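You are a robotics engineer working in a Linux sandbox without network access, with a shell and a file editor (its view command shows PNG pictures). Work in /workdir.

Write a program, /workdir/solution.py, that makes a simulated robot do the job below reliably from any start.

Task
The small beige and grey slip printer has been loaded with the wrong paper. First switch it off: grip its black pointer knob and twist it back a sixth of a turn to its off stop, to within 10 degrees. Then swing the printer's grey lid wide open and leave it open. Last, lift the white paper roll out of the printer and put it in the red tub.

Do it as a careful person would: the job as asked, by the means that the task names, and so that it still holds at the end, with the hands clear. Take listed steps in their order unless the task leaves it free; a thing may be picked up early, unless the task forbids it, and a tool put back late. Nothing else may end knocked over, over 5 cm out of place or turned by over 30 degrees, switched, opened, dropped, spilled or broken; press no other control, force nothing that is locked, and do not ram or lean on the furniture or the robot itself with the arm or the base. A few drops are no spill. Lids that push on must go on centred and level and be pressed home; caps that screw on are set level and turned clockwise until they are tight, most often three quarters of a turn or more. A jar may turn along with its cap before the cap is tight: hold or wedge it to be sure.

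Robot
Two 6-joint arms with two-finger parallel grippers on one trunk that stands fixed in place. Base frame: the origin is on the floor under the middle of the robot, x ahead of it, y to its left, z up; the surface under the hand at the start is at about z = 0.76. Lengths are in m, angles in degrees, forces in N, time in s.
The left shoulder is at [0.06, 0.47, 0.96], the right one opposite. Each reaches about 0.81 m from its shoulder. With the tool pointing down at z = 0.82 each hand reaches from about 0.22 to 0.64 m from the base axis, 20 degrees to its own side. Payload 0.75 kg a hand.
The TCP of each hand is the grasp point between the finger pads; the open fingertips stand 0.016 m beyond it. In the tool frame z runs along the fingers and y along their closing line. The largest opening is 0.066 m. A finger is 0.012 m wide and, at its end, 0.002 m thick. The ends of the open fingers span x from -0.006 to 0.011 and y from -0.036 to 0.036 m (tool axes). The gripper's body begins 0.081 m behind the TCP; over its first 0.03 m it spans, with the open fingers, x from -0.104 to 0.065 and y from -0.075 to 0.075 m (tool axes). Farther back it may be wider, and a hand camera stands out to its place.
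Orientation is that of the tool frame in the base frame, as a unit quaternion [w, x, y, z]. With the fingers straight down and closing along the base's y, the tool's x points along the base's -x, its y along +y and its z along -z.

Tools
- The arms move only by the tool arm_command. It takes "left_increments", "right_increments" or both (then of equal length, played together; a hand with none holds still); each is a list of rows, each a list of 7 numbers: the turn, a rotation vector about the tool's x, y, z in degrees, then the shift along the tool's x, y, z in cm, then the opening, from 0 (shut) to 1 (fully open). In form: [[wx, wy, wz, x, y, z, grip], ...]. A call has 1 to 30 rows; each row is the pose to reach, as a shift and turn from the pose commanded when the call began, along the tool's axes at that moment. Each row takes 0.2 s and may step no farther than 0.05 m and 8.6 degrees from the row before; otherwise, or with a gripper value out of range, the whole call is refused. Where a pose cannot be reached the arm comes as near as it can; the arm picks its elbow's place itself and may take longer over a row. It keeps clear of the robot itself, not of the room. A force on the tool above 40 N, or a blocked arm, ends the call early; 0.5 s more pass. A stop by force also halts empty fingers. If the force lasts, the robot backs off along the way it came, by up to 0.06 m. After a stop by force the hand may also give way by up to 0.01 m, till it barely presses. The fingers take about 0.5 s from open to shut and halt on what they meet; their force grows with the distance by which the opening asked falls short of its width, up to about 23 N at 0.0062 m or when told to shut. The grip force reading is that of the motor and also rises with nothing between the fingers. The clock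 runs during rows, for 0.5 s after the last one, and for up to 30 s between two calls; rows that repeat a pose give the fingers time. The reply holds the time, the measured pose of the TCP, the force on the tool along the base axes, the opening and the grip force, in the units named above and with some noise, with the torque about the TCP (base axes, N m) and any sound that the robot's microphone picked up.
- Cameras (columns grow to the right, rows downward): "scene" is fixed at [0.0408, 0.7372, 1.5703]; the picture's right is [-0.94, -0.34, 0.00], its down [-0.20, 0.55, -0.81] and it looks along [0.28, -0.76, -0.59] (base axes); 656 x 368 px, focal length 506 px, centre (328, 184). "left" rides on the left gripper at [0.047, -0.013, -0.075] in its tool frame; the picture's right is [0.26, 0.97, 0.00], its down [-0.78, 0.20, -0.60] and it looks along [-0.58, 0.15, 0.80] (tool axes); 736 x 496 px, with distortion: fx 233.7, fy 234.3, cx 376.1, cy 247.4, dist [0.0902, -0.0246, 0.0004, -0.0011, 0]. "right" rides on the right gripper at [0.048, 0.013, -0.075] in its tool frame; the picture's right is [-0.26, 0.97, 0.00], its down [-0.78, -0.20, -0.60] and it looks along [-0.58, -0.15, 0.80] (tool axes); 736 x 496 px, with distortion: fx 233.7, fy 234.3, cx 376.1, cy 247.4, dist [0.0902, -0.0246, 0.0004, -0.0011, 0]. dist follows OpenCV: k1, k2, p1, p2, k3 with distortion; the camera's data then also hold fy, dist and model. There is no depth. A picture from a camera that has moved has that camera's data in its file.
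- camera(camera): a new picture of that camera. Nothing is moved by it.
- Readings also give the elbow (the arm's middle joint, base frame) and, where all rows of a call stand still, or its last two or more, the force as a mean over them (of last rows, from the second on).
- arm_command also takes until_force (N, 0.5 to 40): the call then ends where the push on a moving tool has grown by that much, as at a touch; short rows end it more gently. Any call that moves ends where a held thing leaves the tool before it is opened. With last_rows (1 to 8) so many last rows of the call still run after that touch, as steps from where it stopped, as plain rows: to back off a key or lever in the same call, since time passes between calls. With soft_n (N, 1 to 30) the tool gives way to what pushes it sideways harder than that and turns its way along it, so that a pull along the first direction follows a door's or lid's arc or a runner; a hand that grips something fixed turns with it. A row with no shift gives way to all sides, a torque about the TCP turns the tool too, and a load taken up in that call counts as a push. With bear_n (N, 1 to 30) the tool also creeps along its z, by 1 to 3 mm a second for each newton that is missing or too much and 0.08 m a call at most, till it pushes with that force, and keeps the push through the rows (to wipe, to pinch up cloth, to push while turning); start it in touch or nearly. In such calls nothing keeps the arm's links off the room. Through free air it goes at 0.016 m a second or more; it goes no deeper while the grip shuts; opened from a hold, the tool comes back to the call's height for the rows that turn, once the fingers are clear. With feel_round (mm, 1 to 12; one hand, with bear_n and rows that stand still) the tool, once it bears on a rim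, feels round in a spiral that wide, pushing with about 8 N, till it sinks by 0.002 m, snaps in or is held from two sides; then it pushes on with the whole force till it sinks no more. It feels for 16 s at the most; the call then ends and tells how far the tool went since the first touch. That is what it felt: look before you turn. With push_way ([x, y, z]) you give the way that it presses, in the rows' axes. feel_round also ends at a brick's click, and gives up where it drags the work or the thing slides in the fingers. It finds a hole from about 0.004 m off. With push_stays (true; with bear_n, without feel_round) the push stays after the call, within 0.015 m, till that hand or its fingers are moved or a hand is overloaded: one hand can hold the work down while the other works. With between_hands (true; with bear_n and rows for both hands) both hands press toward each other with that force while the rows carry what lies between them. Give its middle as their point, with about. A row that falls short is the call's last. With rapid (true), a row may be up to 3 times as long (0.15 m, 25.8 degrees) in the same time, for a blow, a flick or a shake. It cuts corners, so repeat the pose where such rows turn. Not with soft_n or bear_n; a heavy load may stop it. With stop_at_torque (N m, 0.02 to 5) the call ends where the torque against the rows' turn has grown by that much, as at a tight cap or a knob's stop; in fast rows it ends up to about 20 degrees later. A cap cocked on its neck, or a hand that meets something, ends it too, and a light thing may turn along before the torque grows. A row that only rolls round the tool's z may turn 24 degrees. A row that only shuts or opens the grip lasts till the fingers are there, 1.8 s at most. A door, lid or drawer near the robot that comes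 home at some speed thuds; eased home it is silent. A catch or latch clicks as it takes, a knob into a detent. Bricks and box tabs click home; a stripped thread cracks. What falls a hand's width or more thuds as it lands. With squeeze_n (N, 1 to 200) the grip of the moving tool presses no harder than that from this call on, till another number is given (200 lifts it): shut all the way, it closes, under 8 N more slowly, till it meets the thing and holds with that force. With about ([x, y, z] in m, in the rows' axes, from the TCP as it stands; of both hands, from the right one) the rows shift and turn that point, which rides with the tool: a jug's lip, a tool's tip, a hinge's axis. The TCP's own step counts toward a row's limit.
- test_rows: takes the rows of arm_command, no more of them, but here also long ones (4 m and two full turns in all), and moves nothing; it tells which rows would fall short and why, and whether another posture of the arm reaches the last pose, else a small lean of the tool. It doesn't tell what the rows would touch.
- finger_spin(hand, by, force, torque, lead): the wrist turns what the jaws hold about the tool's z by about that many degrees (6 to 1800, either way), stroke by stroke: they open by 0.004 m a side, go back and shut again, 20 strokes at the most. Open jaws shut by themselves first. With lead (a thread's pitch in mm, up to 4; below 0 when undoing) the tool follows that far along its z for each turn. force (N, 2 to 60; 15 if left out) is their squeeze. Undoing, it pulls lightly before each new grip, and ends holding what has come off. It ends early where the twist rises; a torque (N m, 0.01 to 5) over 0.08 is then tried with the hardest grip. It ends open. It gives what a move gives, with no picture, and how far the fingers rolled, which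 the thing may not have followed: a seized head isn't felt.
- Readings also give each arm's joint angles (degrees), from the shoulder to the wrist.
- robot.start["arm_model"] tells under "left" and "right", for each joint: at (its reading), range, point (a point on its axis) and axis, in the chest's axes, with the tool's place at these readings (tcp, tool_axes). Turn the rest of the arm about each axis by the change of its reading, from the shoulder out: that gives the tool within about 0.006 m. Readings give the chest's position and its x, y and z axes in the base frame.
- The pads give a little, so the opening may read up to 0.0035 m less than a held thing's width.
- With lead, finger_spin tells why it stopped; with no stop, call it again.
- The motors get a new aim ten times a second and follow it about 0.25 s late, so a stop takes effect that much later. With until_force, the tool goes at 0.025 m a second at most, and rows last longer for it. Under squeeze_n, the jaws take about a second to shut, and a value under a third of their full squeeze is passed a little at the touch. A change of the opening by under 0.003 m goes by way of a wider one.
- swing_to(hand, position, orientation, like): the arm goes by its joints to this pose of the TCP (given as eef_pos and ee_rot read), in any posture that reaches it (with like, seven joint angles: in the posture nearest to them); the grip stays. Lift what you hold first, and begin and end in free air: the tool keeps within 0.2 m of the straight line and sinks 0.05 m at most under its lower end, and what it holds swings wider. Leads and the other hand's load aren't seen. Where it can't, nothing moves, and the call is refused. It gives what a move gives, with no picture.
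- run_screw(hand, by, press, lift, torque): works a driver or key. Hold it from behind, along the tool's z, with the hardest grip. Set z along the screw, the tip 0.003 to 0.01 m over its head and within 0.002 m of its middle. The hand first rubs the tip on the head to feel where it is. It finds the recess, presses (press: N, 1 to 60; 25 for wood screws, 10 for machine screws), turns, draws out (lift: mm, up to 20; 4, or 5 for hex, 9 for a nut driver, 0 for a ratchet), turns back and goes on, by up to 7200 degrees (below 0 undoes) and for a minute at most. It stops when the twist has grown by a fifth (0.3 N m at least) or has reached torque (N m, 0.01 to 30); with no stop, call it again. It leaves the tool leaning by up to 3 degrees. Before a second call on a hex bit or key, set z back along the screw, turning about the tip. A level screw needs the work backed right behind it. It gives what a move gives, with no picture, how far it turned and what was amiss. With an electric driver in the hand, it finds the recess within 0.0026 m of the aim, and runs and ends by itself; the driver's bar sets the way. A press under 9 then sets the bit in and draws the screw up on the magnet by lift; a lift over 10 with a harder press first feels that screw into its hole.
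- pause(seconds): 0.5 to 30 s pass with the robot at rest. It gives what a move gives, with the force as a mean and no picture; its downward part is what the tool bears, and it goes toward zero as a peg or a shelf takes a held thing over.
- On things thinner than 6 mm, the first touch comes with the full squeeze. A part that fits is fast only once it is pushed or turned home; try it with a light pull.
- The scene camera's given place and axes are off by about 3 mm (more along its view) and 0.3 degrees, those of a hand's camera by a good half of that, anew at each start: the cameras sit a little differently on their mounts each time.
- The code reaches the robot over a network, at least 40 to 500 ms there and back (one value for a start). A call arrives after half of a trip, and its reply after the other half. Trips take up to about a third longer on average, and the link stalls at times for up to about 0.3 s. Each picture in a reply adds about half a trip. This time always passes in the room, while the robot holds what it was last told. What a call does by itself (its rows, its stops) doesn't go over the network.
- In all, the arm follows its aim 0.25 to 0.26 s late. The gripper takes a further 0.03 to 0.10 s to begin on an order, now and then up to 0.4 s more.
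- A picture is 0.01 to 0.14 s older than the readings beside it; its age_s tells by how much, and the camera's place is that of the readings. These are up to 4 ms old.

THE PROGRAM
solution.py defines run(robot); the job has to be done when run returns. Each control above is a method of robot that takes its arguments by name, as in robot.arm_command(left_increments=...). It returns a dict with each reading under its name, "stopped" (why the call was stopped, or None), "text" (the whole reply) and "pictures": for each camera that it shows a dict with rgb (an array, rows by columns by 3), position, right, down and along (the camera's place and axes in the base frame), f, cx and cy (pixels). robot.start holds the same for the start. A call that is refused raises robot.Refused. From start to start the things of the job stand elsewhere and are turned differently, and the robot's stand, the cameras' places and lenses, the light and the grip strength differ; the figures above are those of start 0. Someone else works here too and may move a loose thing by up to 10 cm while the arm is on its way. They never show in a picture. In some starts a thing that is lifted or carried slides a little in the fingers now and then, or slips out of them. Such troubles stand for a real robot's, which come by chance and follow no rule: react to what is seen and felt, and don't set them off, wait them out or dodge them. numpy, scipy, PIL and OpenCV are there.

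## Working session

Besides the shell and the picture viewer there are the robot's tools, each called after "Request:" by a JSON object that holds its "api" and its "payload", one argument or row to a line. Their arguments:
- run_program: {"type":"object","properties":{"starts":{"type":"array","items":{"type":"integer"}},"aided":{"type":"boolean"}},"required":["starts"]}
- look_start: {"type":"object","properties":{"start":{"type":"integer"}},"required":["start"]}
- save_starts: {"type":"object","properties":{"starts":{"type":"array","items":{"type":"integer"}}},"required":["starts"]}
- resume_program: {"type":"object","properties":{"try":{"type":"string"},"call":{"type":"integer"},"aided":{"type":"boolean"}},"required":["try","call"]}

Start 0 reads:
time_s: 0.0
left_eef_pos: [0.3001, 0.4694, 1.147]
left_ee_rot: [-0.004, -0.001, 1.0, 0.0]
left_force: [-0.7, 1.2, -0.1]
left_torque: [0.0, -0.02, 0.02]
left_finger_gap: 0.0661
left_finger_force: 0.1
left_joint angles: [0.1, -19.9, 0.0, 93.6, 0.0, 106.8, 0.1]
left_elbow: [0.0125, 0.468, 1.2595]
right_eef_pos: [0.3705, -0.4702, 1.1506]
right_ee_rot: [-0.005, -0.001, 1.0, 0.001]
right_force: [-0.5, 0.0, 0.1]
right_torque: [-0.03, -0.03, -0.01]
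right_finger_gap: 0.0661
right_finger_force: 0.1
right_joint angles: [-0.1, -6.5, 0.0, 80.0, 0.1, 107.1, -0.2]
right_elbow: [0.0856, -0.4707, 1.2637]
chest position: [0.0001, 0.0001, 0.96]
chest axes: [[1.0, -0.0002, 0.0], [0.0002, 1.0, 0.0], [0.0, 0.0, 1.0]]
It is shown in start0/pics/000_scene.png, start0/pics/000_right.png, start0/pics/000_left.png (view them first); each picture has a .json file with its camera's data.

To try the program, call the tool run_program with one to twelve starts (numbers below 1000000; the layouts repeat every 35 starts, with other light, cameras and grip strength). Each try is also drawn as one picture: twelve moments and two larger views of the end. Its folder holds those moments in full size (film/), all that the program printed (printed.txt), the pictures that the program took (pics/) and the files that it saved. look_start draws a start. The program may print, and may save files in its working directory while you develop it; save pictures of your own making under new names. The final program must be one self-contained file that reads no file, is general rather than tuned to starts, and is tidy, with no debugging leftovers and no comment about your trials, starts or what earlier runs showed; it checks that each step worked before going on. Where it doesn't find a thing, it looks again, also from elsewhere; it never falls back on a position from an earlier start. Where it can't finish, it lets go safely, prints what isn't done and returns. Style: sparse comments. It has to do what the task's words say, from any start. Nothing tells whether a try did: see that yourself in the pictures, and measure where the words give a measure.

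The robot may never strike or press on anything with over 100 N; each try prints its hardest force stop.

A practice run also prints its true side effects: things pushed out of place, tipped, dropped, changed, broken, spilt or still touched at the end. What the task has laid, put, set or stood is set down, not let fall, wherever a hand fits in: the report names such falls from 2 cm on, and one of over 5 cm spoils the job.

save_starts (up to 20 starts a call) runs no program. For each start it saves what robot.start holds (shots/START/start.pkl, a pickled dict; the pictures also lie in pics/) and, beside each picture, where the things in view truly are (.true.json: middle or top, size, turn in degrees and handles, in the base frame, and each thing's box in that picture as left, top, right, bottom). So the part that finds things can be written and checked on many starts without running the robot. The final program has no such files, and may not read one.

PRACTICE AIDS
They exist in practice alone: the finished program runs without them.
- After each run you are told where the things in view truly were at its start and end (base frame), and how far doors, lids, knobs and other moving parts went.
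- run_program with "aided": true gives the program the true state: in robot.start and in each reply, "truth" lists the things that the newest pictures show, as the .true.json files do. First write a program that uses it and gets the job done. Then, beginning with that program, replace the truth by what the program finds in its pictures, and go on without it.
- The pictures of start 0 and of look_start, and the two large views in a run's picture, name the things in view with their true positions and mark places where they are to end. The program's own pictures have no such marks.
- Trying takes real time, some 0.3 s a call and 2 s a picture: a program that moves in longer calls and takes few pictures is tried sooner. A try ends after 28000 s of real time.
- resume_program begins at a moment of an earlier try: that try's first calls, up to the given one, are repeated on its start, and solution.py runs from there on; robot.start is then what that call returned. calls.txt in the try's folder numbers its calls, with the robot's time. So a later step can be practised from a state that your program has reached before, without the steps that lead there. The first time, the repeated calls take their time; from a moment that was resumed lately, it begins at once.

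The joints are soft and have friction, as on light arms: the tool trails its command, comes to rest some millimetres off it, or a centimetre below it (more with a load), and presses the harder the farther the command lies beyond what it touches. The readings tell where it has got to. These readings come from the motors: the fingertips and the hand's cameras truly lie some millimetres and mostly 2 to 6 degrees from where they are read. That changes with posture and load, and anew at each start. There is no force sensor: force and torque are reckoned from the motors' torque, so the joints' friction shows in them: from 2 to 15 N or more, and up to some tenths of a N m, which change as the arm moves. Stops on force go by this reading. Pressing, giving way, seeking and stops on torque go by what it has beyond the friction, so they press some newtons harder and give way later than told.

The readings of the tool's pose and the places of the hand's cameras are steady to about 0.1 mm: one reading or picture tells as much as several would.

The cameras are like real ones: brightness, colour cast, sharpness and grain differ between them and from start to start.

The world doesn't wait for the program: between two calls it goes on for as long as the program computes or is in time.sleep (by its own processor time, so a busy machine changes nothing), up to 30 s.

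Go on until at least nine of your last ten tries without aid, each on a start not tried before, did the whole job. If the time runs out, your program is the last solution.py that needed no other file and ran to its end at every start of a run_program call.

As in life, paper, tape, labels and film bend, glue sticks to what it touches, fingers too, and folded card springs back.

```bash
cd /workdir; ls -laR . | head -60; cat start0/pics/*.json; nproc; free -g; python3 -c "import cv2, scipy, numpy; print(cv2.__version__, scipy.__version__, numpy.__version__)"; pip list 2>/dev/null | head -80
```

```text
.:
total 16
drwxr-xr-x  4 agent agent 4096 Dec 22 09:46 .
drwxr-xr-x 22 root  root  4096 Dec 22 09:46 ..
drwxr-xr-x  2 agent agent 4096 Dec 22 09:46 pics
drwxr-xr-x  3 agent agent 4096 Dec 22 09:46 start0

./pics:
total 8
drwxr-xr-x 2 agent agent 4096 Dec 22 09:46 .
drwxr-xr-x 4 agent agent 4096 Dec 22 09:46 ..

./start0:
total 12
drwxr-xr-x 3 agent agent 4096 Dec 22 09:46 .
drwxr-xr-x 4 agent agent 4096 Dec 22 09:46 ..
drwxr-xr-x 2 agent agent 4096 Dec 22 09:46 pics

./start0/pics:
total 1220
drwxr-xr-x 2 agent agent   4096 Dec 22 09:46 .
drwxr-xr-x 3 agent agent   4096 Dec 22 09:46 ..
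-rw-r--r-- 1 agent agent    277 Jan  1  1970 000_left.json
-rw-r--r-- 1 agent agent 380361 Jan  1  1970 000_left.png
-rw-r--r-- 1 agent agent    280 Jan  1  1970 000_right.json
-rw-r--r-- 1 agent agent 468756 Jan  1  1970 000_right.png
-rw-r--r-- 1 agent agent    199 Jan  1  1970 000_scene.json
-rw-r--r-- 1 agent agent 376663 Jan  1  1970 000_scene.png
{"position": [0.2544, 0.4576, 1.2233], "right": [-0.2552, 0.9669, 0.0031], "down": [0.7804, 0.2041, 0.5911], "along": [0.5709, 0.1533, -0.8065], "f": 233.7, "cx": 376.1, "cy": 247.4, "fy": 234.3, "dist": [0.0902, -0.0246, 0.0004, -0.0011, 0], "model": "radial", "age_s": 0.028}{"position": [0.3226, -0.4577, 1.2245], "right": [0.2559, 0.9667, -0.0004], "down": [0.7816, -0.2067, 0.5885], "along": [0.5688, -0.1509, -0.8085], "f": 233.7, "cx": 376.1, "cy": 247.4, "fy": 234.3, "dist": [0.0902, -0.0246, 0.0004, -0.0011, 0], "model": "radial", "age_s": 0.032}{"position": [0.0408, 0.7372, 1.5703], "right": [-0.9403, -0.3403, 0.0], "down": [-0.1997, 0.5518, -0.8097], "along": [0.2755, -0.7614, -0.5868], "f": 505.5, "cx": 328.0, "cy": 184.0, "age_s": 0.056}2
               total        used        free      shared  buff/cache   available
Mem:               3           0           3           0           0           3
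Swap:              0           0           0
4.12.0 1.16.1 2.3.5
```

View /workdir/start0/pics/000_scene.png

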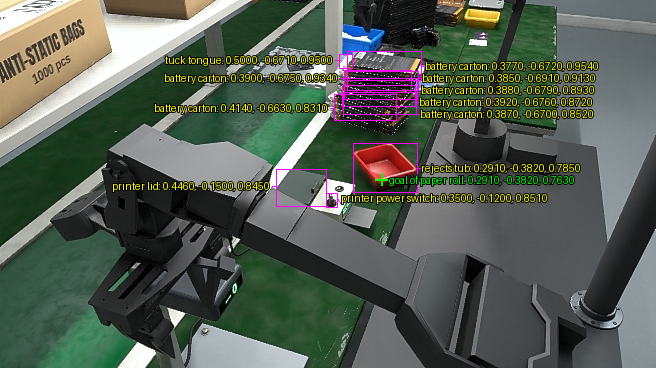

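View /workdir/start0/pics/000_right.png

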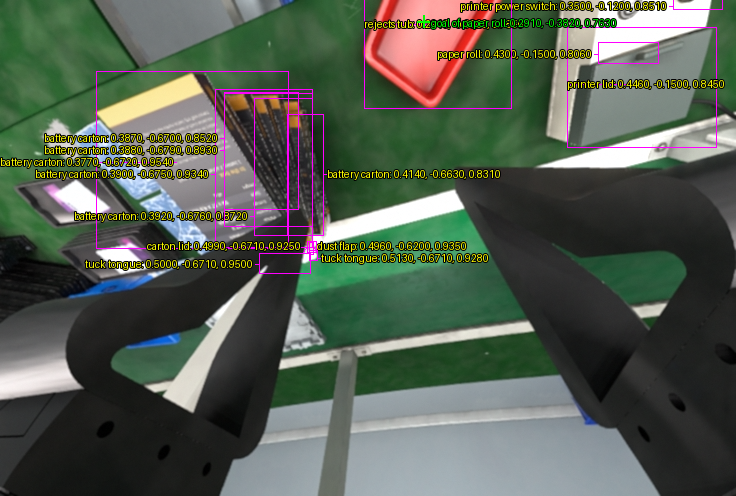

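View /workdir/start0/pics/000_left.png

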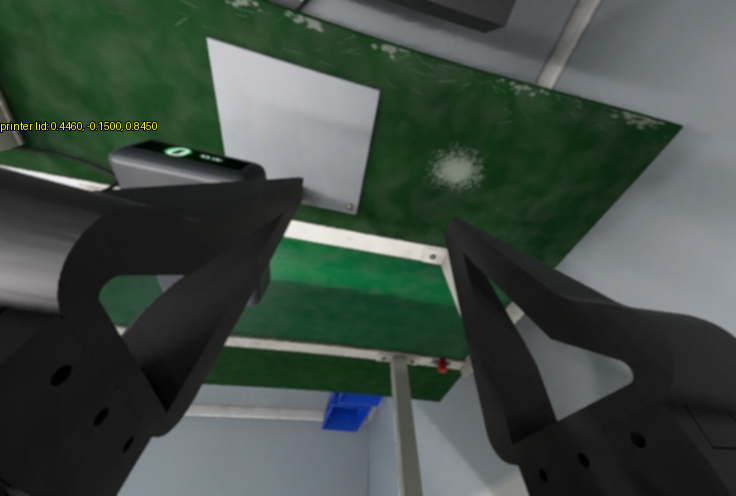

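Request:
{"api": "save_starts", "payload": {
  "starts": [0,1,2,3,4,5,6,7,8,9,10,11,12,13,14,15,16,17,18,19]
}}

```text
shots/0: start.pkl, pics/000_scene.true.json, pics/000_right.true.json, pics/000_left.true.json
shots/1: start.pkl, pics/000_scene.true.json, pics/000_right.true.json, pics/000_left.true.json
shots/2: start.pkl, pics/000_scene.true.json, pics/000_right.true.json, pics/000_left.true.json
shots/3: start.pkl, pics/000_scene.true.json, pics/000_right.true.json, pics/000_left.true.json
shots/4: start.pkl, pics/000_scene.true.json, pics/000_right.true.json, pics/000_left.true.json
shots/5: start.pkl, pics/000_scene.true.json, pics/000_right.true.json, pics/000_left.true.json
shots/6: start.pkl, pics/000_scene.true.json, pics/000_right.true.json, pics/000_left.true.json
shots/7: start.pkl, pics/000_scene.true.json, pics/000_right.true.json, pics/000_left.true.json
shots/8: start.pkl, pics/000_scene.true.json, pics/000_right.true.json, pics/000_left.true.json
shots/9: start.pkl, pics/000_scene.true.json, pics/000_right.true.json, pics/000_left.true.json
shots/10: start.pkl, pics/000_scene.true.json, pics/000_right.true.json, pics/000_left.true.json
shots/11: start.pkl, pics/000_scene.true.json, pics/000_right.true.json, pics/000_left.true.json
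shots/12: start.pkl, pics/000_scene.true.json, pics/000_right.true.json, pics/000_left.true.json
shots/13: start.pkl, pics/000_scene.true.json, pics/000_right.true.json, pics/000_left.true.json
shots/14: start.pkl, pics/000_scene.true.json, pics/000_right.true.json, pics/000_left.true.json
shots/15: start.pkl, pics/000_scene.true.json, pics/000_right.true.json, pics/000_left.true.json
shots/16: start.pkl, pics/000_scene.true.json, pics/000_right.true.json, pics/000_left.true.json
shots/17: start.pkl, pics/000_scene.true.json, pics/000_right.true.json, pics/000_left.true.json
shots/18: start.pkl, pics/000_scene.true.json, pics/000_right.true.json, pics/000_left.true.json
shots/19: start.pkl, pics/000_scene.true.json, pics/000_right.true.json, pics/000_left.true.json
```

Request:
{"api": "look_start", "payload": {
  "start": 1
}}

```text
time_s: 0.0
left_eef_pos: [0.2858, 0.0523, 1.0814]
left_ee_rot: [-0.004, 0.001, 1.0, 0.007]
left_force: [0.4, 0.5, -0.5]
left_torque: [-0.08, -0.04, -0.04]
left_finger_gap: 0.066
left_finger_force: 0.0
left_joint angles: [61.6, 26.9, 0.0, 47.6, 0.0, 106.4, 61.5]
left_elbow: [0.1495, 0.3021, 1.2016]
right_eef_pos: [0.3231, -0.2665, 1.1292]
right_ee_rot: [-0.004, 0.0, 1.0, -0.003]
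right_force: [-0.1, -0.7, -0.4]
right_torque: [0.0, -0.02, -0.02]
right_finger_gap: 0.0661
right_finger_force: 0.0
right_joint angles: [37.8, -3.3, 0.0, 80.7, -0.1, 103.3, 37.7]
right_elbow: [0.0936, -0.4431, 1.2633]
chest position: [-0.0001, -0.0001, 0.96]
chest axes: [[1.0, -0.0002, 0.0], [0.0002, 1.0, 0.0], [0.0, 0.0, 1.0]]
pictures: runs/002_start1/pics/000_scene.png, runs/002_start1/pics/000_right.png, runs/002_start1/pics/000_left.png
```

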